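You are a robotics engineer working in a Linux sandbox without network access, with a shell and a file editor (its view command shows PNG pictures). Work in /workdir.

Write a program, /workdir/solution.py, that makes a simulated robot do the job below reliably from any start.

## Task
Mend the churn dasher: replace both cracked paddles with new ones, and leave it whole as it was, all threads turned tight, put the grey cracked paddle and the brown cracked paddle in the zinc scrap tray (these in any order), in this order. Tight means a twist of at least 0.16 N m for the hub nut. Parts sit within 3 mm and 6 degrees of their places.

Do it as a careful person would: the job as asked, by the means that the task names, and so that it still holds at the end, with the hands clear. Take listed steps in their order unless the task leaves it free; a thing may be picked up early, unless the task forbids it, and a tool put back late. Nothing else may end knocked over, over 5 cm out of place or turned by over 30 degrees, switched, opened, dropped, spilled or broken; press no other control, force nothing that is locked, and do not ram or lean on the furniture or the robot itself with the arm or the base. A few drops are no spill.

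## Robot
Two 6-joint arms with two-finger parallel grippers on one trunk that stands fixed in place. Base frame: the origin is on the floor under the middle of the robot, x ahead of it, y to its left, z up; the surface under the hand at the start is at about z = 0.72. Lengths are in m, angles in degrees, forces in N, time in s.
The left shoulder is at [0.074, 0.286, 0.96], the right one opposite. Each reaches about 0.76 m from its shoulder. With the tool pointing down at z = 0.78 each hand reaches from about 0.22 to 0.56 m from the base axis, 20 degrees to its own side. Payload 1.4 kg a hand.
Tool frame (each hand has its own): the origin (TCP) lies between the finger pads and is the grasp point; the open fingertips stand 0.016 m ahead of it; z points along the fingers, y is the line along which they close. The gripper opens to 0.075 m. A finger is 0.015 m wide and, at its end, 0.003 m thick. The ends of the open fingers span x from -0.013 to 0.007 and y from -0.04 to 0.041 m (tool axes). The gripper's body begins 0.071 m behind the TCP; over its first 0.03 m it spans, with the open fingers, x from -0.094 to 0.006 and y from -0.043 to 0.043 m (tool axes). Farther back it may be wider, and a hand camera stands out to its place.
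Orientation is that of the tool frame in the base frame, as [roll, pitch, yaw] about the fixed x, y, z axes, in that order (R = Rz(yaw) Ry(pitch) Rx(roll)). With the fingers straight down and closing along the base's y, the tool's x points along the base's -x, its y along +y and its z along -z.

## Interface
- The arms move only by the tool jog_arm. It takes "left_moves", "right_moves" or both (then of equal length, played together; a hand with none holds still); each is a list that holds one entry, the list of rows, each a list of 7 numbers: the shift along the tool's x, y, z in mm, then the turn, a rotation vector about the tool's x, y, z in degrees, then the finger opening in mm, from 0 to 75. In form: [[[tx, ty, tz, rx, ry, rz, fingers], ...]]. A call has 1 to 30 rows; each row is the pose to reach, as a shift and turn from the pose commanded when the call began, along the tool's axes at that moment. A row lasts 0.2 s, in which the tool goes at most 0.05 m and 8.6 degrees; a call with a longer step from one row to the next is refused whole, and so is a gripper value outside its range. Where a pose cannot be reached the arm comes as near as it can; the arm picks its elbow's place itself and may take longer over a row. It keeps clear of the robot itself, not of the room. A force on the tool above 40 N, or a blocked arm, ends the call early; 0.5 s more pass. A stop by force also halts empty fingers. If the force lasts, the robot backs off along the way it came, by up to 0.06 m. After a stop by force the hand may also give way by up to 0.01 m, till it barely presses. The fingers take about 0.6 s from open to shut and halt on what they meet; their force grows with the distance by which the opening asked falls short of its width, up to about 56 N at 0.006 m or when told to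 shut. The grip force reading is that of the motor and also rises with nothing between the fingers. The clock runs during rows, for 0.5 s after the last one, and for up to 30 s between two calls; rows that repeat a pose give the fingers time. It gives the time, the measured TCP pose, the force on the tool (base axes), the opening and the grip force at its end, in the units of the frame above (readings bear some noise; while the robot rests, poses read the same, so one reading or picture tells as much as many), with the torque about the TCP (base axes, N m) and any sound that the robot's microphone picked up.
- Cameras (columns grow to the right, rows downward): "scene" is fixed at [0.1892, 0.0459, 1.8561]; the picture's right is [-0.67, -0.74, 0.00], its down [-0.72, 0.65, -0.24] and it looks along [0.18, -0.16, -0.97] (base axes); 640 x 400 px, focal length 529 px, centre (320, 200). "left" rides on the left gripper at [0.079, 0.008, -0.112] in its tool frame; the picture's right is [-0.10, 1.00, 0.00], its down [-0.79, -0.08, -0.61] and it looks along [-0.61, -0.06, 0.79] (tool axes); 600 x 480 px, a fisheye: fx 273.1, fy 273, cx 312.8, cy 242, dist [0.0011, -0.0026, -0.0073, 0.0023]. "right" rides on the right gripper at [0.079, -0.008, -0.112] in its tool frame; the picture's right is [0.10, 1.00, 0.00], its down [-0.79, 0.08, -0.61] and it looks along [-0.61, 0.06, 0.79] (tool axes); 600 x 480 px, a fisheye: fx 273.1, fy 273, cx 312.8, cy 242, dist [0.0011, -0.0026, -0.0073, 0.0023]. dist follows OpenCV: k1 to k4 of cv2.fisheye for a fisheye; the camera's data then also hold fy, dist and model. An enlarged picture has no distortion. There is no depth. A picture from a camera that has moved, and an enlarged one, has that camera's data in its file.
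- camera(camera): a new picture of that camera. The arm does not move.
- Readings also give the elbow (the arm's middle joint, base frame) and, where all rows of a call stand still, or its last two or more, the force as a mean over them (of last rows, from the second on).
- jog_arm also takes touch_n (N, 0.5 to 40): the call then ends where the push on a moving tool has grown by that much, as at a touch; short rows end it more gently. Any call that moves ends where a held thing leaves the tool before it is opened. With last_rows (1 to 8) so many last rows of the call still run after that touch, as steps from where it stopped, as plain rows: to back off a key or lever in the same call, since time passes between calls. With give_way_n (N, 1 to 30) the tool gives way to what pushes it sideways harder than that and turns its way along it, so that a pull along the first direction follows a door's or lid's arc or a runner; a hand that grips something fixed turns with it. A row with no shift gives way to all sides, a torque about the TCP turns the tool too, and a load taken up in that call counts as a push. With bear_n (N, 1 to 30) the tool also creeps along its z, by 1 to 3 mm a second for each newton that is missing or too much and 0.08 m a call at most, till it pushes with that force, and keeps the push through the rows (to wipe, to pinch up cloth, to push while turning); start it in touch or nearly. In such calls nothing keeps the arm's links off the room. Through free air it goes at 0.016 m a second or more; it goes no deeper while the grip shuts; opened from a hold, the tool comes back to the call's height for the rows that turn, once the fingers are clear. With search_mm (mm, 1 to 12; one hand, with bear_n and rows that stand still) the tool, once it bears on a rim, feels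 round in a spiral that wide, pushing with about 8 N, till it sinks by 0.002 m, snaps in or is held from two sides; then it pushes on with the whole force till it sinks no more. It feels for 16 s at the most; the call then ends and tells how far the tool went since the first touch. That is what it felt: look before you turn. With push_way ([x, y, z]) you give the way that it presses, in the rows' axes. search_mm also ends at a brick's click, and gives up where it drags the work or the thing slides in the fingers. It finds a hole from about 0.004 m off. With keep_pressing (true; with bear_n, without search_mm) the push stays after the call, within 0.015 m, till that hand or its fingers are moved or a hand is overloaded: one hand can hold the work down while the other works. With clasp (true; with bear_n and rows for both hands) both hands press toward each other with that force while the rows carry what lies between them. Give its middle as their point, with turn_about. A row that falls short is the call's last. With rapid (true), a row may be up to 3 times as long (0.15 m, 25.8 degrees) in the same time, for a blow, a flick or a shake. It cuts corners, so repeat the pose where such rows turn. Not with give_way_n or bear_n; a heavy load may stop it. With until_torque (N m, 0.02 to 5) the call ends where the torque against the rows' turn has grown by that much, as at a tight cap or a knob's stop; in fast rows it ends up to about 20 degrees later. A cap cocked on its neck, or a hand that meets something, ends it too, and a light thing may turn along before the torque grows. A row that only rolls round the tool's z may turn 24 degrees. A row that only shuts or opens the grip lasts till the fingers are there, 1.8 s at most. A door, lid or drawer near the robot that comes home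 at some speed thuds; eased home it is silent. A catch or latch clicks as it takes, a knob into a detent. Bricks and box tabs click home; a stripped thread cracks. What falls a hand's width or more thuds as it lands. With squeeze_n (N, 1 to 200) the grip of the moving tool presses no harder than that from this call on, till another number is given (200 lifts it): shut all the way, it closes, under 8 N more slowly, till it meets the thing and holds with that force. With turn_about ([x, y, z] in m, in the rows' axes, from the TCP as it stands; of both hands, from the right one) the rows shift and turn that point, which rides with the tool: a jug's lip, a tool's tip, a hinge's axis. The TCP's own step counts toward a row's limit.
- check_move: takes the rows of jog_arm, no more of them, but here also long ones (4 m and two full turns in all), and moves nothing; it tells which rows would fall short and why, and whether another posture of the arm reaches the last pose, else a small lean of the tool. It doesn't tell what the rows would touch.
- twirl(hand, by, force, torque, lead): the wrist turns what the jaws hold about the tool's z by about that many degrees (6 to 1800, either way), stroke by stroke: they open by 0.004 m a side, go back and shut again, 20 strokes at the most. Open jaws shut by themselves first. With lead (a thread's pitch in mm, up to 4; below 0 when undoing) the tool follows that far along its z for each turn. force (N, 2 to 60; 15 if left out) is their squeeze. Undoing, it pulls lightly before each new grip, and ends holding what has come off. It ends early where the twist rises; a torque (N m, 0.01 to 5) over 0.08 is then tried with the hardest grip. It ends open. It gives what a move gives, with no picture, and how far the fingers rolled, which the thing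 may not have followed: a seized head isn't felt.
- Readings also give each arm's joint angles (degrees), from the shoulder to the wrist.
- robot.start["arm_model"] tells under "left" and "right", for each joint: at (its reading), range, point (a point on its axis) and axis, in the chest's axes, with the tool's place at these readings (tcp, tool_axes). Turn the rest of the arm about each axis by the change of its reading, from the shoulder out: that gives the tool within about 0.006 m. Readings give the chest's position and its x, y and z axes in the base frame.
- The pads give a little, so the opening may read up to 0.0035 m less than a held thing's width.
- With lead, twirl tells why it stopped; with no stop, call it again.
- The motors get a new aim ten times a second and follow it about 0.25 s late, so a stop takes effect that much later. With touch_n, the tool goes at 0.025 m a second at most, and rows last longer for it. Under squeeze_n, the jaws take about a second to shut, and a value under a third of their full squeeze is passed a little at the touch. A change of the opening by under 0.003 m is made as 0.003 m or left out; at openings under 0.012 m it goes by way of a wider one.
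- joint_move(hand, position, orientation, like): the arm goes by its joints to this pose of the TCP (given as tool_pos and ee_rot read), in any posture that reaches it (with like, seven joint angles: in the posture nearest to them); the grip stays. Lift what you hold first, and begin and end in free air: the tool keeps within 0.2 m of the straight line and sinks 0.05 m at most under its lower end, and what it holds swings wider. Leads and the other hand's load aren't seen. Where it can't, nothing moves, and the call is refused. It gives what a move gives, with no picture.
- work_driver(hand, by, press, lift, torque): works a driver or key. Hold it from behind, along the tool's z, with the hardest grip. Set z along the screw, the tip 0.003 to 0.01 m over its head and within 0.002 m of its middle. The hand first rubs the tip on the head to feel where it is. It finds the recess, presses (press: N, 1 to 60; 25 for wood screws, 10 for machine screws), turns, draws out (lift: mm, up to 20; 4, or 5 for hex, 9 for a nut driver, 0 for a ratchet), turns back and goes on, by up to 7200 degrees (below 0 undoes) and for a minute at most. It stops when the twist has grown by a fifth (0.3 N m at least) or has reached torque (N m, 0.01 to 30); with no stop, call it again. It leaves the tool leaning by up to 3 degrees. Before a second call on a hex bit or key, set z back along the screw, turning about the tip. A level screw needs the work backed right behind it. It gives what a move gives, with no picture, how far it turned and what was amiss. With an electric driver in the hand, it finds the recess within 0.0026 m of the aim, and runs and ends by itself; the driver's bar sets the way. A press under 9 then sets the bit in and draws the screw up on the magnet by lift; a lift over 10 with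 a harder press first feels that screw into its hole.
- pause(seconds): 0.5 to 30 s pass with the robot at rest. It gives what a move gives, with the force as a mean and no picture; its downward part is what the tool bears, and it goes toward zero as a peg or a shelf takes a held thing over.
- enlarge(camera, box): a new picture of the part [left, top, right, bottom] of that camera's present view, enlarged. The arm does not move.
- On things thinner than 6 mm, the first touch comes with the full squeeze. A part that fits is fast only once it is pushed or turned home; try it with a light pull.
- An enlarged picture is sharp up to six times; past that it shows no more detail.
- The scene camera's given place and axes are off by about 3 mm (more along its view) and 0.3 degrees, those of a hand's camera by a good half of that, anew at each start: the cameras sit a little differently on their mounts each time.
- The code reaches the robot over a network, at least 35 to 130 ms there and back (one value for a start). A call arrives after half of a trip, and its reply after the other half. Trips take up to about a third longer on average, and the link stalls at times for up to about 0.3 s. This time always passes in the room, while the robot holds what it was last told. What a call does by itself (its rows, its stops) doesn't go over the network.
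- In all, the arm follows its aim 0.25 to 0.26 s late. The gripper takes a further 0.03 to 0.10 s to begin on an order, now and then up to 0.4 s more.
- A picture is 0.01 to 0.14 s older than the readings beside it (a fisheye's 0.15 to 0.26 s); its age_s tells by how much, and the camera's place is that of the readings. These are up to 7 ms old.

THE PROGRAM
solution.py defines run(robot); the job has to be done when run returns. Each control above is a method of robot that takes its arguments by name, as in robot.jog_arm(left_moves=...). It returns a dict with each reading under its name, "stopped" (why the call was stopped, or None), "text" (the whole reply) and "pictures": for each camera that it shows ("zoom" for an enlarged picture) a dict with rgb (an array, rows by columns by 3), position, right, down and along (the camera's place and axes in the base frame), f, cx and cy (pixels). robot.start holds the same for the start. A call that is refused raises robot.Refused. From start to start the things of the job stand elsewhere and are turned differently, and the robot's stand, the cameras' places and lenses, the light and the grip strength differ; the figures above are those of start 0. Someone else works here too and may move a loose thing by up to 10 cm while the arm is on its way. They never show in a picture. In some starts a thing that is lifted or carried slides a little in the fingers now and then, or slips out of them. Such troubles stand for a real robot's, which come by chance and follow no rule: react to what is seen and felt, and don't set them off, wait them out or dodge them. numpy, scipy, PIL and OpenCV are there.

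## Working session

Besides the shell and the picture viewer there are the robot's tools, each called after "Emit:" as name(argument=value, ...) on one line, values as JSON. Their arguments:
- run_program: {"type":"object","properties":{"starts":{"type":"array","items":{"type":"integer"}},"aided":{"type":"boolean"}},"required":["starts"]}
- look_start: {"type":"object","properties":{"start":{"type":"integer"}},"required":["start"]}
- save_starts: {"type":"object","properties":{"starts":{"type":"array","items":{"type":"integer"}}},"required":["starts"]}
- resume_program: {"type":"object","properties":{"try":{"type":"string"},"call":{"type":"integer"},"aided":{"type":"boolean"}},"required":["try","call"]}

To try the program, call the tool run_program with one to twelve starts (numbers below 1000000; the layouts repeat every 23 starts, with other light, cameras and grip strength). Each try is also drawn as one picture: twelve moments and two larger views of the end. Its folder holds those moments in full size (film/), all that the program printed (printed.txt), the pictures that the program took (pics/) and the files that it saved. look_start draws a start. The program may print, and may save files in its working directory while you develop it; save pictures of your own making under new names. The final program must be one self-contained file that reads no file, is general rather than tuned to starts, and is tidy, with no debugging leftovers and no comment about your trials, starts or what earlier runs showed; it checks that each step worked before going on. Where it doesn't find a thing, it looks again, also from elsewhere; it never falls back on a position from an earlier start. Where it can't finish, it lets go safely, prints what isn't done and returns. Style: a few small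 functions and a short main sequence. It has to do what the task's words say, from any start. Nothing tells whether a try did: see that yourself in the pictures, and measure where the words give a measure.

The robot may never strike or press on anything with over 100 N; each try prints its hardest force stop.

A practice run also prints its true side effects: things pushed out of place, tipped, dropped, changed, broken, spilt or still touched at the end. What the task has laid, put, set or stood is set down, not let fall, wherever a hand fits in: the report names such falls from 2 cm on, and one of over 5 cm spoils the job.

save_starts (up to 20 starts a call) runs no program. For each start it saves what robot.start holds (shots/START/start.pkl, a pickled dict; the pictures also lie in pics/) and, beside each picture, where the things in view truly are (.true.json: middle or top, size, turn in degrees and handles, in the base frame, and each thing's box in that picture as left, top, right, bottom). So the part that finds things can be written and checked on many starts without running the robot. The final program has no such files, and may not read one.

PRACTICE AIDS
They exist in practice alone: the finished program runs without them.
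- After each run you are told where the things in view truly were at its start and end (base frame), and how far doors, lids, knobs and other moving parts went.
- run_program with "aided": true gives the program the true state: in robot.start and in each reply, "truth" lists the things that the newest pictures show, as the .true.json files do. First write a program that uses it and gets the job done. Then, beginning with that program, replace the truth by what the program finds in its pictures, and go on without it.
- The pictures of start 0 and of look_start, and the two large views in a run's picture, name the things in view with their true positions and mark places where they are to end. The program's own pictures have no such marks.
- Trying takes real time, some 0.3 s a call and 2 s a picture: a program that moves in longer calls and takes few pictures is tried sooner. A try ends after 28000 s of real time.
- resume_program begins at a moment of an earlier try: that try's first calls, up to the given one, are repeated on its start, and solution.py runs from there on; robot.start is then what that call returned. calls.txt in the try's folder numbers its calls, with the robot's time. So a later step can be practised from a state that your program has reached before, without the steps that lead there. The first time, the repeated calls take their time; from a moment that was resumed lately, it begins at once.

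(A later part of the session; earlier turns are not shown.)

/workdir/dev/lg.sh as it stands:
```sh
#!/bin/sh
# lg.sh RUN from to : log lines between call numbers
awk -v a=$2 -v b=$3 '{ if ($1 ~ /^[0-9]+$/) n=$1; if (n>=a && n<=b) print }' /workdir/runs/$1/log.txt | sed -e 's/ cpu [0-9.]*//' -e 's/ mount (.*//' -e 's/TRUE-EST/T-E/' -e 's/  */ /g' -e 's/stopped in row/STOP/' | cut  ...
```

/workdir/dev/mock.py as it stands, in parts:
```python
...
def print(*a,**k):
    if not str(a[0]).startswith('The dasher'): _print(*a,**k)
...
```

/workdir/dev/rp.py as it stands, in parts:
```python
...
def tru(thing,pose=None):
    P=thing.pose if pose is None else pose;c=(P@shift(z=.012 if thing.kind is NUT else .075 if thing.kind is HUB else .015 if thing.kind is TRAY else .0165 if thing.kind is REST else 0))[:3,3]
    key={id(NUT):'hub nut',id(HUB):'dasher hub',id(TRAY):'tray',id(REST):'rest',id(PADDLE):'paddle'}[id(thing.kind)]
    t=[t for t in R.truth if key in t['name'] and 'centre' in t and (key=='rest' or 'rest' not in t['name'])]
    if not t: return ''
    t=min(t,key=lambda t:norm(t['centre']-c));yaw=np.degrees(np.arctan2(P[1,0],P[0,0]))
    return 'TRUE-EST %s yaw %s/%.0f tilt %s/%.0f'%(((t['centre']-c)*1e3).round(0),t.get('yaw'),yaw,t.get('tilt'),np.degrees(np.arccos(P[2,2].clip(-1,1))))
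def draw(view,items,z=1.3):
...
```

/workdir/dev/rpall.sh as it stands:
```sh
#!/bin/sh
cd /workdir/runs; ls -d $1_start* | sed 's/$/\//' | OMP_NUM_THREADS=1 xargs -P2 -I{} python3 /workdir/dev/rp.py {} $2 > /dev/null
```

```bash
cd /workdir/runs; OMP_NUM_THREADS=1 timeout 550 python3 /workdir/dev/rp.py 015_start51 > /dev/null; grep -n -E "=====|!!!|FIND|LOOK (dasher|scrap)" 015_start51/log.txt | cut -c1-220 | head -70
```

```text
1:===== check_new at call 2
2:  FIND dasher  #3 [0.62 0.61 0.48] n443 d(-0.6 1.7 0.5|0.2 0.3 -5.4) #4 [0.69 0.3  0.29] n446 d(0.3 -0.2 3.4|-0.4 0.0 0.0)   cpu 5.0 [500.0 -230.2 720.0|0.0 0.0 -0.3]
3:  FIND scrap tray  #5 [0.74 0.43 0.4 ] n110 d(-0.0 -0.8 -0.9|-0.0 -0.0 -4.5) #6 [0.78 0.32 0.26] n110 d(-0.1 0.2 -3.3|-0.1 -0.3 0.4)   cpu 1.0 [518.6 -25.1 720.0|0.0 0.0 -14.1]
4:  FIND paddle rest  #7 [0.62 0.61 0.51] n315 d(0.8 -0.9 0.6|-0.9 -1.0 -176.7) #8 [0.67 0.41 0.4 ] n315 d(0.5 0.3 2.4|0.4 0.0 0.2)   cpu 6.2 [522.5 234.9 720.0|0.0 0.0 13.5]
11:===== pick_out_cracked at call 17
14:  LOOK dasher  #21 [0.56 0.38 0.3 ] n838 d(4.6 -0.4 -0.9|0.1 -0.2 -4.1)   cpu 1.2 off [-0.   1.1 -0.1  0.3 -0.1  0.1] mount (-0.0 0.4 -0.3|-0.0 0.0 0.0)
16:  LOOK dasher  #24 [0.6  0.59] n856 d(6.3 -0.9 0.0|-0.3 -1.0 0.1)   cpu 0.7 off [-0.   1.1 -0.1  0.5 -1.  -3.5] mount (0.0 0.6 -0.1|-0.0 -0.0 -0.0)
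18:  LOOK dasher  #27 [0.56 0.55 0.53] n854 d(-0.5 -0.6 -0.3|-0.0 0.6 -0.2)   cpu 0.7 off [-0.   1.  -0.1  0.3 -1.1 -4. ] mount (1.0 1.0 0.3|0.0 -0.0 -0.1)
19:===== take_off_nut at call 27
21:  LOOK dasher  #30 [0.57 0.3  0.29] n857 d(0.5 0.5 0.4|0.1 -0.4 0.3)   cpu 1.0 off [-0.   1.1 -0.1  0.3 -1.1 -4. ] mount (1.0 1.1 0.4|0.0 -0.0 -0.1)
71:===== take_out 0 at call 82
73:  LOOK dasher  #85 [0.6  0.26 0.22] n843 d(0.4 0.9 -1.9|0.3 0.2 -0.1)   cpu 1.1 off [-0.   1.5 -0.2 -0.3 -1.3 -4.6] mount (1.2 1.6 0.3|0.0 0.1 -0.1)
91:===== take_out 1 at call 105
93:  LOOK dasher  #108 [0.7  0.67 0.63] n695 d(0.2 -1.0 -0.8|0.0 0.2 0.1)   cpu 0.7 off [-0.   1.4  0.  -0.4 -1.2 -4.5] mount (0.7 1.6 -0.2|0.0 0.1 -0.0)
110:===== fit_new 0 at call 127
142:  LOOK dasher  #166 [0.61 0.55] n416 d(0.2 0.7 0.6|-0.1 -0.1 0.2)   cpu 0.5 off [-0.   1.4 -0.  -0.4 -1.2 -4.5] mount (0.8 1.7 -0.2|0.0 0.1 -0.0)
153:  LOOK dasher  #178 [0.59 0.46 0.25] n700 d(-0.2 -0.0 0.1|0.1 -0.1 -0.1)   cpu 0.7 off [-0.   1.4 -0.  -0.4 -1.2 -4.5] mount (0.8 1.7 -0.2|0.0 0.1 -0.0)
155:===== fit_new 1 at call 179
187:  LOOK dasher  #218 [0.72 0.26] n779 d(0.5 -0.1 -0.1|0.0 -0.1 -0.2)   cpu 0.9 off [-0.   1.4 -0.  -0.4 -1.2 -4.5] mount (0.8 1.8 -0.3|0.0 0.1 -0.0)
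198:  LOOK dasher  #230 [0.72] n868 d(-0.2 0.3 0.5|-0.1 -0.2 0.1)   cpu 1.1 off [-0.   1.4 -0.1 -0.3 -1.3 -4.6] mount (1.1 1.8 -0.2|0.0 0.1 -0.1)
200:===== screw_on_nut at call 231
210:  LOOK dasher  #244 [0.63 0.42] n764 d(-0.5 -0.2 0.1|0.2 0.3 -0.3)   cpu 1.1 off [-0.   1.5 -0.1 -0.4 -1.3 -4.6] mount (1.0 1.8 -0.2|0.1 0.1 -0.1)
220:  LOOK dasher  #255 [0.6  0.34] n845 d(0.5 -0.5 0.2|-0.2 0.0 0.1)   cpu 0.9 off [-0.   1.5 -0.2 -0.3 -1.3 -4.6] mount (1.1 1.8 -0.1|0.0 0.1 -0.1)
223:  LOOK dasher  #259 [0.59 0.3  0.25] n844 d(-0.7 -0.2 0.0|-0.0 -0.0 -0.0)   cpu 0.8 off [-0.   1.5 -0.2 -0.3 -1.3 -4.6] mount (1.1 1.9 -0.1|0.0 0.1 -0.1)
265:  LOOK dasher  #303 [0.58 0.24 0.23] n845 d(0.3 0.2 -1.5|-0.1 0.3 -0.0)   cpu 0.9 off [-0.   1.4 -0.2 -0.3 -1.2 -4.6] mount (1.1 1.6 -0.1|0.0 0.1 -0.1)
276:===== scrap 1 at call 313
290:  LOOK scrap tray  #330 [0.69 0.68 0.53] n95 d(2.8 -4.0 -1.6|-0.0 0.3 -0.4)   cpu 0.2 
298:===== scrap 0 at call 338
311:!!! the scrap tray is not where it was
312:  LOOK scrap tray  #354 [0.31 0.27 0.24] n307 d(0.2 0.1 -0.3|-0.2 -0.4 0.3) raised  cpu 0.4 
332:!!! the scrap tray is nowhere to be seen
333:  FIND scrap tray  #356 [0.55 0.54 0.32] n254 d(-1.0 0.6 -1.7|0.3 0.4 2.1) #357 [0.36 0.34 0.33] n253 d(0.5 0.4 -0.6|0.1 0.3 0.6) #358 [0.38 0.37 0.33] n257 d(0.3 0.1 -0.3|-0.0 0.2 0.7) #359 [0.38 0.37 0.33] n257 d(0
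353:!!! the scrap tray is nowhere to be seen
354:  FIND scrap tray  #444 [0.54 0.33 0.29] n253 d(-0.9 0.5 -1.7|0.3 0.4 2.2) #445 [0.38 0.34 0.22] n255 d(0.3 0.3 -0.6|-0.0 0.2 0.7) #446 [0.38 0.37 0.32] n256 d(0.3 0.1 -0.6|-0.0 0.1 0.7) #447 [0.37 0.36 0.31] n254 d(
374:!!! the scrap tray is nowhere to be seen
375:  FIND scrap tray  #532 [0.55 0.54 0.31] n254 d(-1.0 0.6 -1.7|0.3 0.5 2.1) #533 [0.37 0.33 0.22] n255 d(0.5 0.0 -0.5|-0.1 0.0 0.9) #534 [0.38 0.37 0.32] n257 d(0.3 0.1 -0.5|-0.0 0.1 0.8) #535 [0.37 0.32 0.22] n256 d(
382:  FIND scrap tray  #619 [0.55 0.54 0.33] n254 d(-1.0 0.5 -1.6|0.3 0.5 2.1) #620 [0.38 0.32 0.22] n256 d(0.4 0.1 -0.3|-0.1 0.1 0.8) #621 [0.38 0.37 0.34] n257 d(0.4 0.1 -0.2|-0.1 0.1 0.7) #622 [0.42 0.38 0.33] n253 d(
386:!!! the scrap tray is not where it was
387:  LOOK scrap tray  #656 [0.3  0.27 0.26] n309 d(-7.0 7.6 -1.8|-1.5 0.1 0.4) raised  cpu 0.4 
407:!!! the scrap tray is nowhere to be seen
408:  FIND scrap tray  #658 [0.55 0.54 0.28] n253 d(-0.8 0.4 -1.4|0.3 0.5 1.8) #659 [0.38 0.37 0.33] n257 d(0.2 0.3 -0.7|0.1 0.2 0.7) #660 [0.37 0.36 0.33] n253 d(0.5 0.4 -0.1|-0.1 0.0 0.5) #661 [0.39 0.38 0.33] n256 d(0
414:  FIND scrap tray  #746 [0.54 0.34 0.29] n253 d(-0.9 0.5 -1.6|0.3 0.5 1.8) #747 [0.37 0.36 0.33] n256 d(0.4 0.2 -0.0|-0.0 0.1 0.7) #748 [0.38 0.33 0.22] n257 d(0.3 0.3 -0.6|0.1 0.2 0.9) #749 [0.38 0.33 0.24] n257 d(0
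418:!!! the scrap tray is not where it was
419:  LOOK scrap tray  #777 [0.29 0.26 0.25] n328 d(-7.2 4.8 -1.2|0.1 -0.2 0.8) raised  cpu 0.6 
435:  FIND scrap tray  #779 [0.55 0.54 0.36] n254 d(-0.9 0.5 -1.6|0.3 0.5 2.5) #780 [0.37 0.35 0.33] n255 d(0.4 0.1 -0.5|-0.1 0.1 0.7) #781 [0.38 0.34 0.22] n256 d(0.2 0.1 -1.0|0.0 0.1 0.7) #782 [0.41 0.38 0.32] n254 d(1
```

View /workdir/runs/015_start51/film.png

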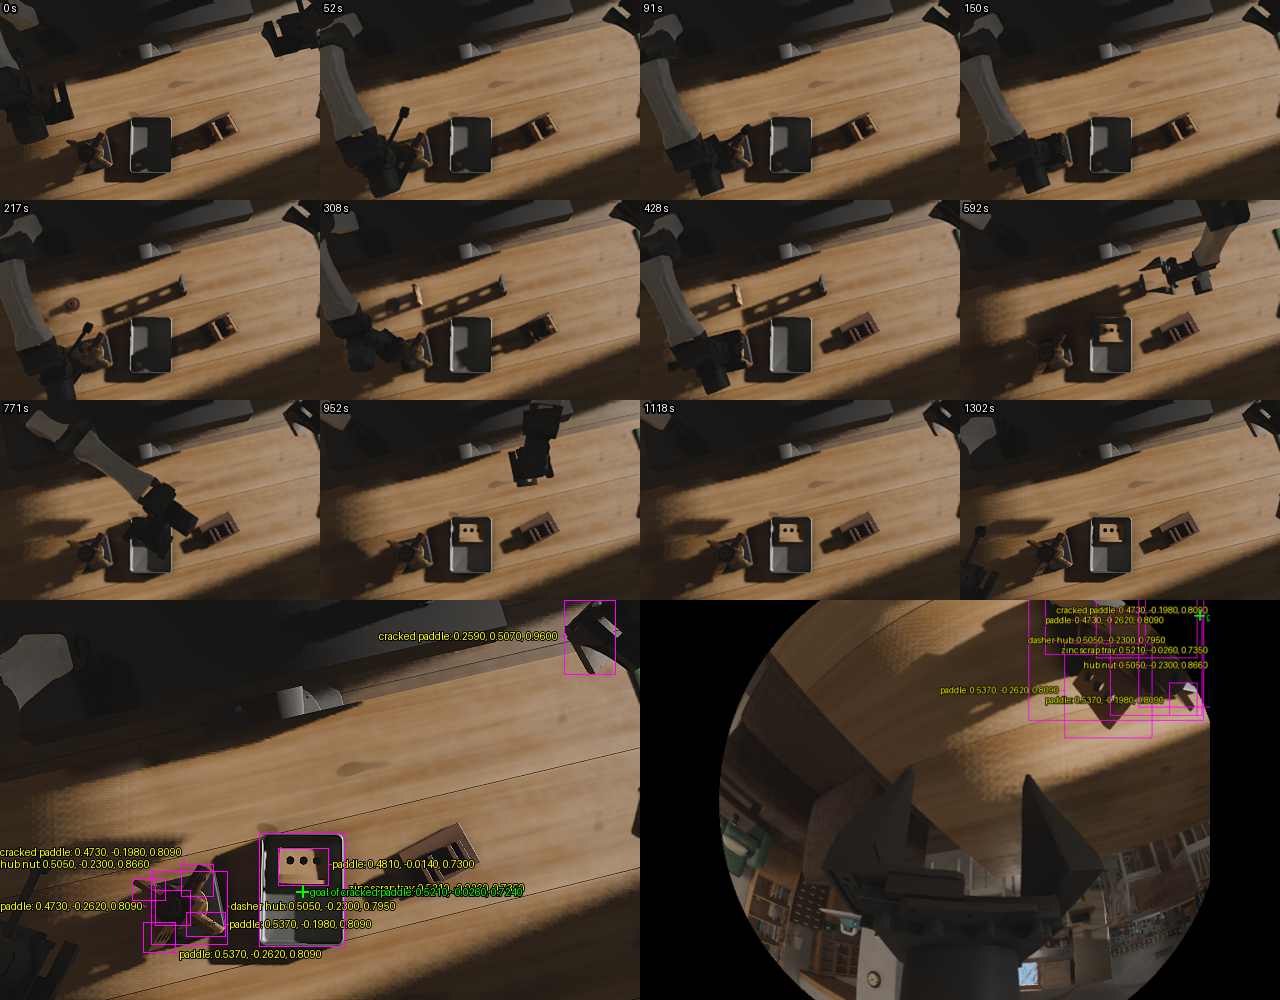

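```bash
cd /workdir/dev; cat ld2.py t33.py mont.py; ./lg.sh 015_start51 313 356 230; python3 - <<'E'
import cv2,glob,numpy as np
fs=[sorted(glob.glob('/workdir/runs/015_start51/ov/%03d_*.jpg'%i))[0] for i in (21,24,27,336,337,354) if glob.glob('/workdir/runs/015_start51/ov/%03d_*.jpg'%i)]
print(fs)
ims=[cv2.resize(cv2.imread(f),(600,600)) for f in fs]
while len(ims)<6: ims.append(np.zeros_like(ims[0]))
cv2.imwrite('/workdir/v/a.png',np.vstack([np.hstack(ims[:3]),np.hstack(ims[3:6])]))
E
```

```text
import sys,glob,pickle,time,types,os
exec(''.join(open('/workdir/dev/%s.py'%f).read() for f in('p1_geo','p2_vis','p3_arm','p4_job','p5_do')))
np.set_printoptions(precision=2,suppress=True,linewidth=200)
def load(f):
    d=pickle.load(open(f,'rb'));v=View(dict(rgb=cv2.imread(d['pic'])[:,:,::-1],f=d['f'],cx=d['c'][0]+.5,cy=d['c'][1]+.5),d['pose'],d['cover'] and Shape(*d['cover']));d['sh']=Shape(*d['shape'])
    return d,v
def terr(d,P):
    k=d['kind'];kind=NUT if 'nut' in k else HUB if 'dasher' in k else TRAY if 'tray' in k else REST if 'rest' in k else PADDLE
    c=(P@shift(z=.012 if kind is NUT else .075 if kind is HUB else .015 if kind is TRAY else .0165 if kind is REST else 0))[:3,3]
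    key={id(NUT):'hub nut',id(HUB):'dasher hub',id(TRAY):'tray',id(REST):'rest',id(PADDLE):'paddle'}[id(kind)]
    t=[t for t in d['truth'] if key in t['name'] and 'centre' in t and (key=='rest' or 'rest' not in t['name'])]
    if not t: return 999
    return min(norm(t['centre']-c) for t in t)*1e3
def draw(view,items,z=1.0):
    im=cv2.resize((255*(view.rgb[:,:,::-1]/255.)**.6).astype(np.uint8),None,fx=z,fy=z,interpolation=cv2.INTER_CUBIC)
    for (s,T),col in zip(items,[(0,255,0),(255,0,255),(0,255,255),(255,255,0)]*5):
        for a in view.project(view.marks(s,T)[0],T)[1]: cv2.circle(im,tuple(np.round(((a+.5)*z-.5)*8).astype(int)),9,col,-1,cv2.LINE_AA,3)
    return im
def tile(ims,out,cols=3,S=640):
    o=[]
    for im in ims:
        k=S/max(im.shape);im=cv2.resize(im,None,fx=k,fy=k,interpolation=cv2.INTER_AREA);t=np.zeros((S,S,3),np.uint8);t[:im.shape[0],:im.shape[1]]=im[:S,:S];o.append(t)
    while len(o)%cols: o.append(o[0]*0)
    cv2.imwrite(out,np.vstack([np.hstack(o[i:i+cols]) for i in range(0,len(o),cols)]))
exec(open('ld2.py').read())
ims=[]
for a in sys.argv[1:]:
    r,n=a.split('/');f=glob.glob('/workdir/runs/%s/ov/%s*.pkl'%(r if '_' in r else '013_start'+r,n))[0];d,v=load(f);im=draw(v,[(d['sh'],d['fit'])]);cv2.putText(im,a,(5,30),0,1,(0,255,255),2);ims.append(im)
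tile(ims,'../v/a.png')
import sys,cv2,numpy as np
out=sys.argv[1]; cols=int(sys.argv[2]); fs=sys.argv[3:]
raw=[cv2.imread(f) for f in fs]; H=max(i.shape[0] for i in raw); W=max(i.shape[1] for i in raw)
ims=[]
for f,im in zip(fs,raw):
    c=np.zeros((H,W,3),np.uint8); c[:im.shape[0],:im.shape[1]]=im
    cv2.putText(c,'/'.join(f.split('/')[-3:]).replace('/pics',''),(3,14),0,0.5,(0,255,255),1); ims.append(c)
while len(ims)%cols: ims.append(np.zeros_like(ims[0]))
M=np.vstack([np.hstack(ims[i:i+cols]) for i in range(0,len(ims),cols)])
if M.shape[1]>1920: M=cv2.resize(M,None,fx=1920/M.shape[1],fy=1920/M.shape[1],interpolation=cv2.INTER_AREA)
cv2.imwrite(out,M)
313 548.5 r back_off<tighten<screw_on_nut 3 [502.5 -228.6 938.2|-179.7 11.4 -175.5] err (0.6 -0.9 -1.5|-0.2 0.0 -0.1) q [45.] F [-1. -1. -2.] Mz 0.02 op 59.6 
===== scrap 1 at call 313
314 552.1 r withdraw<travel<pick<scrap 14 [240.9 -499.4 980.4|179.9 0.2 150.2] err (0.9 0.6 0.4|-0.1 -0.2 0.2) q [83.] F [ 2. -1. -0.] Mz -0.02 op 59.6 
315 559.0 l travel<pick<scrap 29 [306.5 -148.0 840.6|-179.6 61.9 91.1] err (4.4 0.9 -3.2|0.2 -0.1 0.3) q [102.] F [1. 1. 2.] Mz 0.02 op 75.0 
 LOOK brown paddle #317 [0.69 0.13] n265 d(-0.9 -2.0 -1.7|-0.5 -0.5 -0.7) 
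318 561.9 l move<descend<pick<scrap 3 [304.0 -167.6 828.3|179.1 62.6 89.1] err (2.9 0.7 -0.3|-0.0 -0.2 0.3) q [99.] F [-2. 3. 0.] Mz -0.05 op 75.0 
319 562.7 l move<descend<pick<scrap 1 [301.1 -170.8 829.5|179.3 62.7 89.0] err (0.0 -2.5 0.8|-0.1 -0.1 0.0) q [99.] F [ 2. -1. -1.] Mz 0.02 op 75.0 
320 563.9 l move<descend<pick<scrap 3 [301.5 -165.9 809.2|-179.0 62.3 90.5] err (0.4 2.4 -1.4|0.3 0.6 0.1) q [99.] F [ 0. -1. 1.] Mz 0.02 op 75.0 
321 564.6 l move<descend<pick<scrap 1 [303.7 -167.8 811.0|178.5 62.7 88.5] err (2.6 0.5 0.4|-0.1 -0.5 0.3) q [99.] F [0. 2. 1.] Mz 0.01 op 75.0 
322 565.8 l move<descend<pick<scrap 3 [300.0 -169.7 793.5|179.4 62.4 88.7] err (-1.1 -1.4 0.9|0.2 -0.1 -0.3) q [99.] F [-1. 2. 1.] Mz -0.03 op 75.0 
323 567.3 l fingers<pick<scrap 1 [300.8 -170.8 794.4|179.4 63.0 88.5] err (-0.3 -2.5 1.8|-0.4 -0.1 -0.5) q [99.] F [-2. 2. 1.] Mz 0.03 op 64.5 
324 569.0 l pick<scrap 6 [300.5 -171.4 844.5|178.9 63.2 88.0] err (-0.2 -0.6 0.1|-0.2 -0.2 -0.1) q [98.] F [ 0. 0. -1.] Mz -0.04 op 64.5 
 INSPECT brown paddle #326 [0.6] n164 d(0.1 -0.3 -0.1|-0.1 -0.0 0.5) 
327 573.8 l travel<set_down<scrap 12 [481.4 21.4 786.2|-175.5 -27.2 -106.1] err (0.6 -1.5 0.3|0.2 -0.6 0.0) q [65.] F [-3. 0. -0.] Mz -0.03 op 64.5 
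 INSPECT brown paddle #329 [0.51] n164 d(-0.0 -0.0 0.2|0.2 0.0 0.1) 
 LOOK scrap tray #330 [0.69 0.68 0.53] n95 d(2.8 -4.0 -1.6|-0.0 0.3 -0.4) 
331 577.1 l move<set_down<scrap 3 [484.7 19.4 764.7|-176.0 -27.5 -106.3] err (0.6 0.1 -0.9|0.3 -0.0 0.1) q [62.] F [-4. 1. 0.] Mz 0.03 op 64.5 
332 578.9 l set_down<scrap 6 [485.6 11.9 753.3|-175.9 -30.5 -106.9] err (1.6 -7.4 24.7|-2.6 0.7 -0.4) q [61.] F [-3. 1. 8.] Mz 0.01 op 64.5 
333 579.7 l release<set_down<scrap 1 [486.0 12.5 754.9|-175.9 -30.6 -106.8] err (0.3 0.6 1.6|-0.1 0.0 0.1) q [61.] F [ 0. -1. 2.] Mz 0.02 op 64.5 
334 580.6 l fingers<release<set_down<scrap 1 [486.7 12.0 755.3|-175.7 -30.8 -106.9] err (1.1 0.1 2.0|-0.3 -0.1 0.2) q [61.] F [-0. 1. 4.] Mz -0.02 op 75.0 
335 581.9 l back_off<release<set_down<scrap 3 [489.6 12.8 785.7|-175.7 -30.8 -106.8] err (2.9 0.9 0.4|-0.0 -0.0 0.1) q [60.] F [-4. 1. -1.] Mz 0.03 op 75.0 
336 583.1 l back_off<release<set_down<scrap 3 [488.7 22.3 809.1|-176.0 -30.6 -106.5] err (0.5 0.1 -3.3|0.2 0.1 0.2) q [60.] F [ 3. -2. -1.] Mz 0.02 op 75.0 
 LOOK brown paddle #338 [0.37 0.35 0.26] n176 d(0.4 6.7 -5.8|0.9 -0.3 0.3) 
===== scrap 0 at call 338
339 589.4 l travel<pick<scrap 10 [337.1 164.3 845.2|180.0 -61.2 -90.6] err (-1.4 -2.0 -0.2|0.1 0.1 -0.0) q [118.] F [ 1. -1. 2.] Mz 0.01 op 75.0 
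 LOOK grey paddle #341 [0.74 0.26 0.25] n264 d(-0.7 -5.5 -2.8|-1.3 0.9 -0.9) 
342 592.4 l move<descend<pick<scrap 3 [336.6 143.7 828.2|177.5 -62.7 -89.0] err (-1.6 -0.1 -0.6|-0.1 0.4 0.3) q [119.] F [1. 1. 1.] Mz -0.01 op 75.0 
343 593.5 l move<descend<pick<scrap 2 [340.9 142.7 810.8|179.9 -62.8 -91.5] err (2.7 -1.1 -0.0|-0.2 -0.6 -0.2) q [117.] F [-0. -1. 2.] Mz 0.04 op 75.0 
344 594.2 l move<descend<pick<scrap 1 [335.6 143.3 810.3|178.5 -62.7 -90.4] err (-2.6 -0.5 -0.4|-0.1 -0.0 -0.2) q [118.] F [ 1. -0. -2.] Mz -0.01 op 75.0 
345 595.2 l move<descend<pick<scrap 2 [341.4 143.7 794.2|179.4 -62.5 -91.1] err (3.2 -0.1 1.5|0.1 -0.4 -0.1) q [116.] F [-1. 0. 0.] Mz -0.01 op 75.0 
346 596.0 l move<descend<pick<scrap 1 [336.3 143.7 793.0|177.6 -62.6 -89.4] err (-1.9 -0.2 0.2|-0.0 0.4 -0.0) q [117.] F [1. 1. 1.] Mz -0.04 op 75.0 
347 597.4 l fingers<pick<scrap 1 [335.9 143.8 793.2|177.0 -62.8 -88.5] err (-2.2 -0.0 0.4|-0.2 0.7 0.3) q [118.] F [ 1. -0. 2.] Mz -0.01 op 64.5 
348 599.2 l pick<scrap 6 [334.5 145.3 842.7|177.1 -62.8 -88.3] err (-1.4 1.5 -0.5|-0.0 -0.1 0.3) q [120.] F [ 2. 1. -2.] Mz -0.02 op 64.5 
 INSPECT grey paddle #350 [0.72 0.49 0.48] n251 d(0.2 -0.1 -0.2|-0.3 -0.6 0.2) 
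351 604.3 l travel<set_down<scrap 13 [538.7 -12.5 787.8|-177.0 27.1 167.7] err (-0.3 4.2 1.4|0.4 0.5 0.2) q [42.] F [-2. 0. 0.] Mz -0.01 op 64.5 
 INSPECT grey paddle #353 [0.72 0.43] n251 d(-0.1 0.1 0.2|0.0 0.1 0.2) 
!!! the scrap tray is not where it was
 LOOK scrap tray #354 [0.31 0.27 0.24] n307 d(0.2 0.1 -0.3|-0.2 -0.4 0.3) raised 
355 612.3 l withdraw<outlooks<find 24 [239.7 495.4 978.5|-179.7 -0.2 -150.1] err (-0.3 -4.6 -1.5|-0.4 0.0 -0.1) q [84.] F [3. 2. 2.] Mz 0.07 op 64.5 
['/workdir/runs/015_start51/ov/021_look_dasher.jpg', '/workdir/runs/015_start51/ov/024_look_dasher.jpg', '/workdir/runs/015_start51/ov/027_look_dasher.jpg', '/workdir/runs/015_start51/ov/354_look_scrap_tray.jpg']
```

View /workdir/v/a.png

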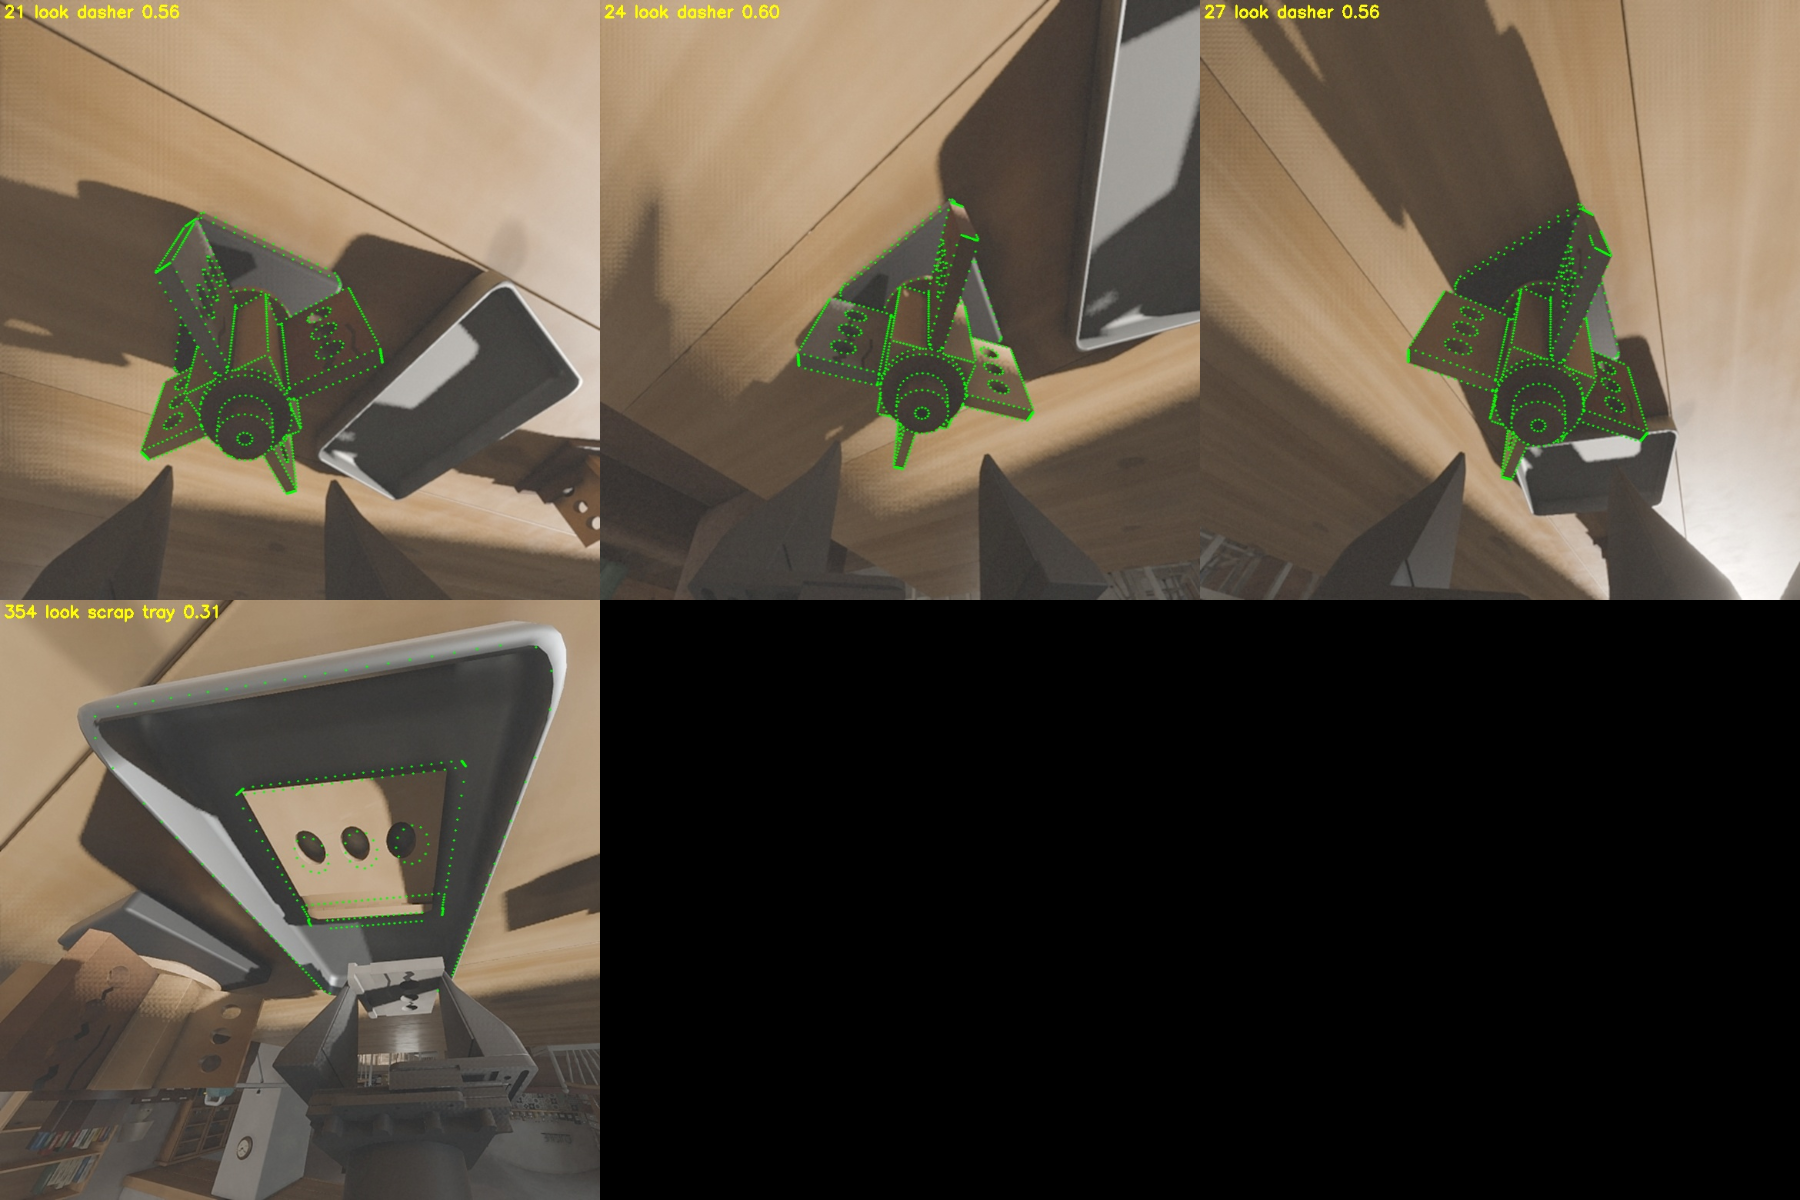

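```bash
cd /workdir/runs; for d in 014_start* ; do echo $d $(wc -l < $d/log.txt) $(tail -1 $d/log.txt | cut -c1-60); done; cd /workdir/dev; (nohup sh rpall.sh 015 > /dev/null 2>&1 &); cd /workdir/runs; grep -h -E "^[0-9]+ [0-9.]+ . set_down<" 014_start*/log.txt | sed -e 's/TRUE-EST/T-E/' | awk '{print}' | cut -c1-200 | grep scrap
```

```text
014_start10 333 377 646.5 r withdraw<clear_away 26 [240.3 -499.8 981.2|-179.
014_start11 351 396 723.3 r withdraw<clear_away 18 [239.7 -501.4 982.2|180.0
014_start12 363 414 725.2 l withdraw<clear_away 18 [242.0 503.2 981.1|-179.7
014_start14 381 425 721.7 l withdraw<clear_away 19 [238.3 498.8 980.2|179.9
014_start15 350 394 712.7 l withdraw<clear_away 21 [239.5 499.6 979.2|-179.5
014_start16 311 355 643.3 r withdraw<clear_away 18 [243.4 -501.8 982.3|-179.
014_start22 391 436 764.5 l withdraw<clear_away 18 [238.7 496.3 982.1|180.0
014_start3 323 367 638.1 r withdraw<clear_away 20 [241.7 -500.0 983.6|-179.
014_start4 312 356 638.5 r withdraw<clear_away 23 [240.4 -498.6 980.0|179.8
014_start7 359 403 682.2 r withdraw<clear_away 25 [239.2 -501.1 979.6|-179.
014_start8 329 375 694.1 l withdraw<clear_away 25 [241.8 502.1 980.6|180.0
014_start9 345 389 657.9 r withdraw<clear_away 25 [240.1 -499.4 978.4|-179.
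345 601.0 r set_down<scrap 7 [382.6 26.9 742.5|177.7 28.1 168.0] err (-1.6 -2.4 11.4|-0.5 0.1 -0.0) q [84.] F [-3. -2.  8.] Mz -0.12 op 64.4   T-E [ 0. -2.  1.] yaw -101.0/-101 tilt 91/90
370 635.2 r set_down<scrap 7 [386.1 108.5 744.0|-176.8 28.8 170.1] err (0.5 -1.0 13.0|-0.0 -0.2 -0.5) q [47.] F [-2. -4.  7.] Mz 0.05 op 64.4   T-E [ 1. -3. -0.] yaw 78.0/78 tilt 91/90
367 682.0 r set_down<scrap 6 [479.0 -113.1 742.6|176.1 27.6 -119.7] err (-3.1 -2.0 11.7|0.1 0.8 -0.4) q [75.] F [-2. -0.  8.] Mz -0.06 op 64.5   T-E [ 2. -5.  0.] yaw -29.0/-28 tilt 90/90
389 713.0 r set_down<scrap 6 [406.7 -73.5 742.7|-177.4 27.5 -117.5] err (-3.7 -1.0 12.5|0.1 0.7 0.0) q [97.] F [-3. -2. 10.] Mz 0.03 op 64.5   T-E [ 2. -6. -0.] yaw 151.0/152 tilt 90/90
341 621.7 r set_down<scrap 6 [363.3 57.6 744.5|177.0 29.9 -111.2] err (4.4 2.0 12.4|1.0 -0.7 -0.4) q [84.] F [-1. -0.  5.] Mz -0.02 op 64.3   T-E [-1. -3. -1.] yaw -19.0/-20 tilt 92/91
364 652.8 r set_down<scrap 3 [299.0 -350.3 796.6|179.5 19.4 -151.0] err (-4.2 1.0 7.6|0.2 1.0 -0.5) q [129.] F [-5. -2. 18.] Mz 0.06 op 8.1   T-E [ 1. -1. -1.] yaw -150.0/-151 tilt 1/1
407 714.9 l set_down<scrap 6 [463.2 87.0 754.4|177.7 -28.8 -107.5] err (3.9 -4.2 22.6|-2.0 -0.2 -0.0) q [60.] F [-2.  2.  8.] Mz 0.09 op 64.3   T-E [-1.  2.  1.] yaw -19.0/-19 tilt 91/92
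393 674.1 r set_down<scrap 6 [444.3 42.1 744.5|175.8 28.2 -70.6] err (-2.4 -0.3 14.0|-0.0 0.6 0.1) q [31.] F [-7. -3.  6.] Mz -0.03 op 64.2   T-E [ 4. -6. -0.] yaw 21.0/21 tilt 91/90
418 711.2 l set_down<scrap 7 [508.5 99.8 740.5|178.1 27.2 94.6] err (-4.7 3.1 10.7|0.2 1.3 0.2) q [70.] F [-2.  2.  8.] Mz -0.08 op 64.6   T-E [0. 1. 1.] yaw -175.0/-175 tilt 90/90
363 667.7 l set_down<scrap 6 [596.3 66.6 746.8|176.3 29.0 141.8] err (3.0 -2.4 16.0|-0.4 -0.9 -0.0) q [33.] F [-1. -0.  4.] Mz -0.02 op 64.4   T-E [-3. -2. -3.] yaw -127.0/-127 tilt 91/91
387 701.4 l set_down<scrap 6 [650.8 125.2 745.9|-177.7 41.9 143.3] err (7.7 -5.0 17.9|-0.4 -2.2 -0.2) q [37.] F [-10.   3.   6.] Mz -0.01 op 64.4   T-E [-3.  0. -4.] yaw 52.0/52 tilt 92/92
326 600.0 r set_down<scrap 6 [386.4 -111.2 744.2|177.1 29.1 -112.5] err (4.8 2.3 12.7|0.5 -0.9 -0.1) q [104.] F [-3. -2.  8.] Mz -0.03 op 64.4   T-E [-0. -2. -0.] yaw -21.0/-21 tilt 92/91
348 632.6 r set_down<scrap 6 [306.7 -80.0 744.6|177.3 30.0 -112.9] err (5.8 6.2 13.7|1.4 -1.1 -0.2) q [121.] F [-6. -4. 15.] Mz -0.11 op 64.4   T-E [ 0. -3. -0.] yaw -22.0/-22 tilt 92/92
384 697.2 l set_down<scrap 7 [509.5 120.4 742.0|-177.6 28.4 104.8] err (6.8 1.1 11.5|0.2 -0.9 -0.4) q [74.] F [-2.  1.  5.] Mz 0.01 op 64.4   T-E [-1.  3.  1.] yaw 14.0/14 tilt 90/90
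429 754.2 l set_down<scrap 7 [406.8 82.2 742.7|-177.3 28.1 -165.3] err (-0.2 2.0 12.1|0.8 -0.2 -0.2) q [104.] F [-4.  2. 10.] Mz 0.09 op 64.4   T-E [-1.  3.  1.] yaw 103.0/104 tilt 91/90
325 582.6 r set_down<scrap 6 [363.5 -15.0 742.1|176.3 27.8 -54.5] err (-1.2 -0.6 11.4|-0.3 0.1 -0.1) q [79.] F [-3. -4.  7.] Mz -0.02 op 64.4   T-E [ 3. -3.  1.] yaw 37.0/37 tilt 90/90
360 627.5 r set_down<scrap 6 [286.4 -47.9 741.9|176.3 40.8 -70.6] err (-0.4 1.9 12.5|0.7 0.5 -0.2) q [115.] F [-2. -4. 13.] Mz -0.17 op 64.4   T-E [ 3. -3.  0.] yaw 21.0/22 tilt 91/91
325 593.4 r set_down<scrap 7 [422.1 -69.9 743.6|176.7 28.1 133.0] err (-0.9 -1.3 13.8|-0.1 0.2 0.1) q [79.] F [-3. -1.  8.] Mz -0.08 op 64.4   T-E [-1. -0.  0.] yaw -135.0/-135 tilt 91/90
349 627.5 r set_down<scrap 7 [466.9 0.1 743.4|176.3 27.9 131.8] err (-0.2 0.3 14.2|0.1 -0.2 -0.1) q [44.] F [-2. -1.  7.] Mz -0.08 op 64.7   T-E [-0. -2.  1.] yaw -136.0/-136 tilt 91/90
372 638.3 r set_down<scrap 7 [522.0 28.0 744.1|176.6 29.5 -132.8] err (3.2 4.9 13.5|0.8 -1.1 0.5) q [39.] F [1. 1. 2.] Mz 0.01 op 64.5   T-E [ 1. -7. -0.] yaw -41.0/-41 tilt 92/91
396 670.6 r set_down<scrap 6 [598.1 -20.3 742.6|-176.3 41.4 -129.6] err (7.2 3.0 15.1|0.9 -1.0 0.3) q [42.] F [-6. -2.  4.] Mz -0.01 op 64.5   T-E [-1. -6.  0.] yaw 139.0/139 tilt 92/91
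346 646.8 l set_down<scrap 7 [548.4 -23.9 741.9|-176.3 40.0 91.3] err (1.6 -1.8 13.5|-0.4 -0.3 0.2) q [30.] F [-5.  3.  4.] Mz 0.04 op 64.4   T-E [-3.  6.  2.] yaw -2.0/-1 tilt 90/90
368 682.1 l set_down<scrap 6 [550.4 -41.4 753.7|-176.7 28.6 120.2] err (1.0 -3.4 10.6|-0.7 -0.0 0.4) q [27.] F [-1.  1.  6.] Mz -0.04 op 64.4   T-E [-3.  5.  2.] yaw 29.0/29 tilt 91/91
358 614.0 r set_down<scrap 7 [370.2 -5.7 745.0|-176.7 28.9 -146.7] err (3.3 3.0 15.3|0.7 -0.9 -0.1) q [94.] F [-4. -3. 10.] Mz 0.08 op 64.4   T-E [-2. -7.  0.] yaw 121.0/121 tilt 92/91
382 646.4 r set_down<scrap 7 [322.9 68.7 746.1|-177.1 28.7 -146.0] err (0.9 3.3 16.3|0.7 -0.5 0.2) q [85.] F [-2. -5.  8.] Mz 0.07 op 64.4   T-E [-2. -7. -2.] yaw 123.0/123 tilt 91/91
```

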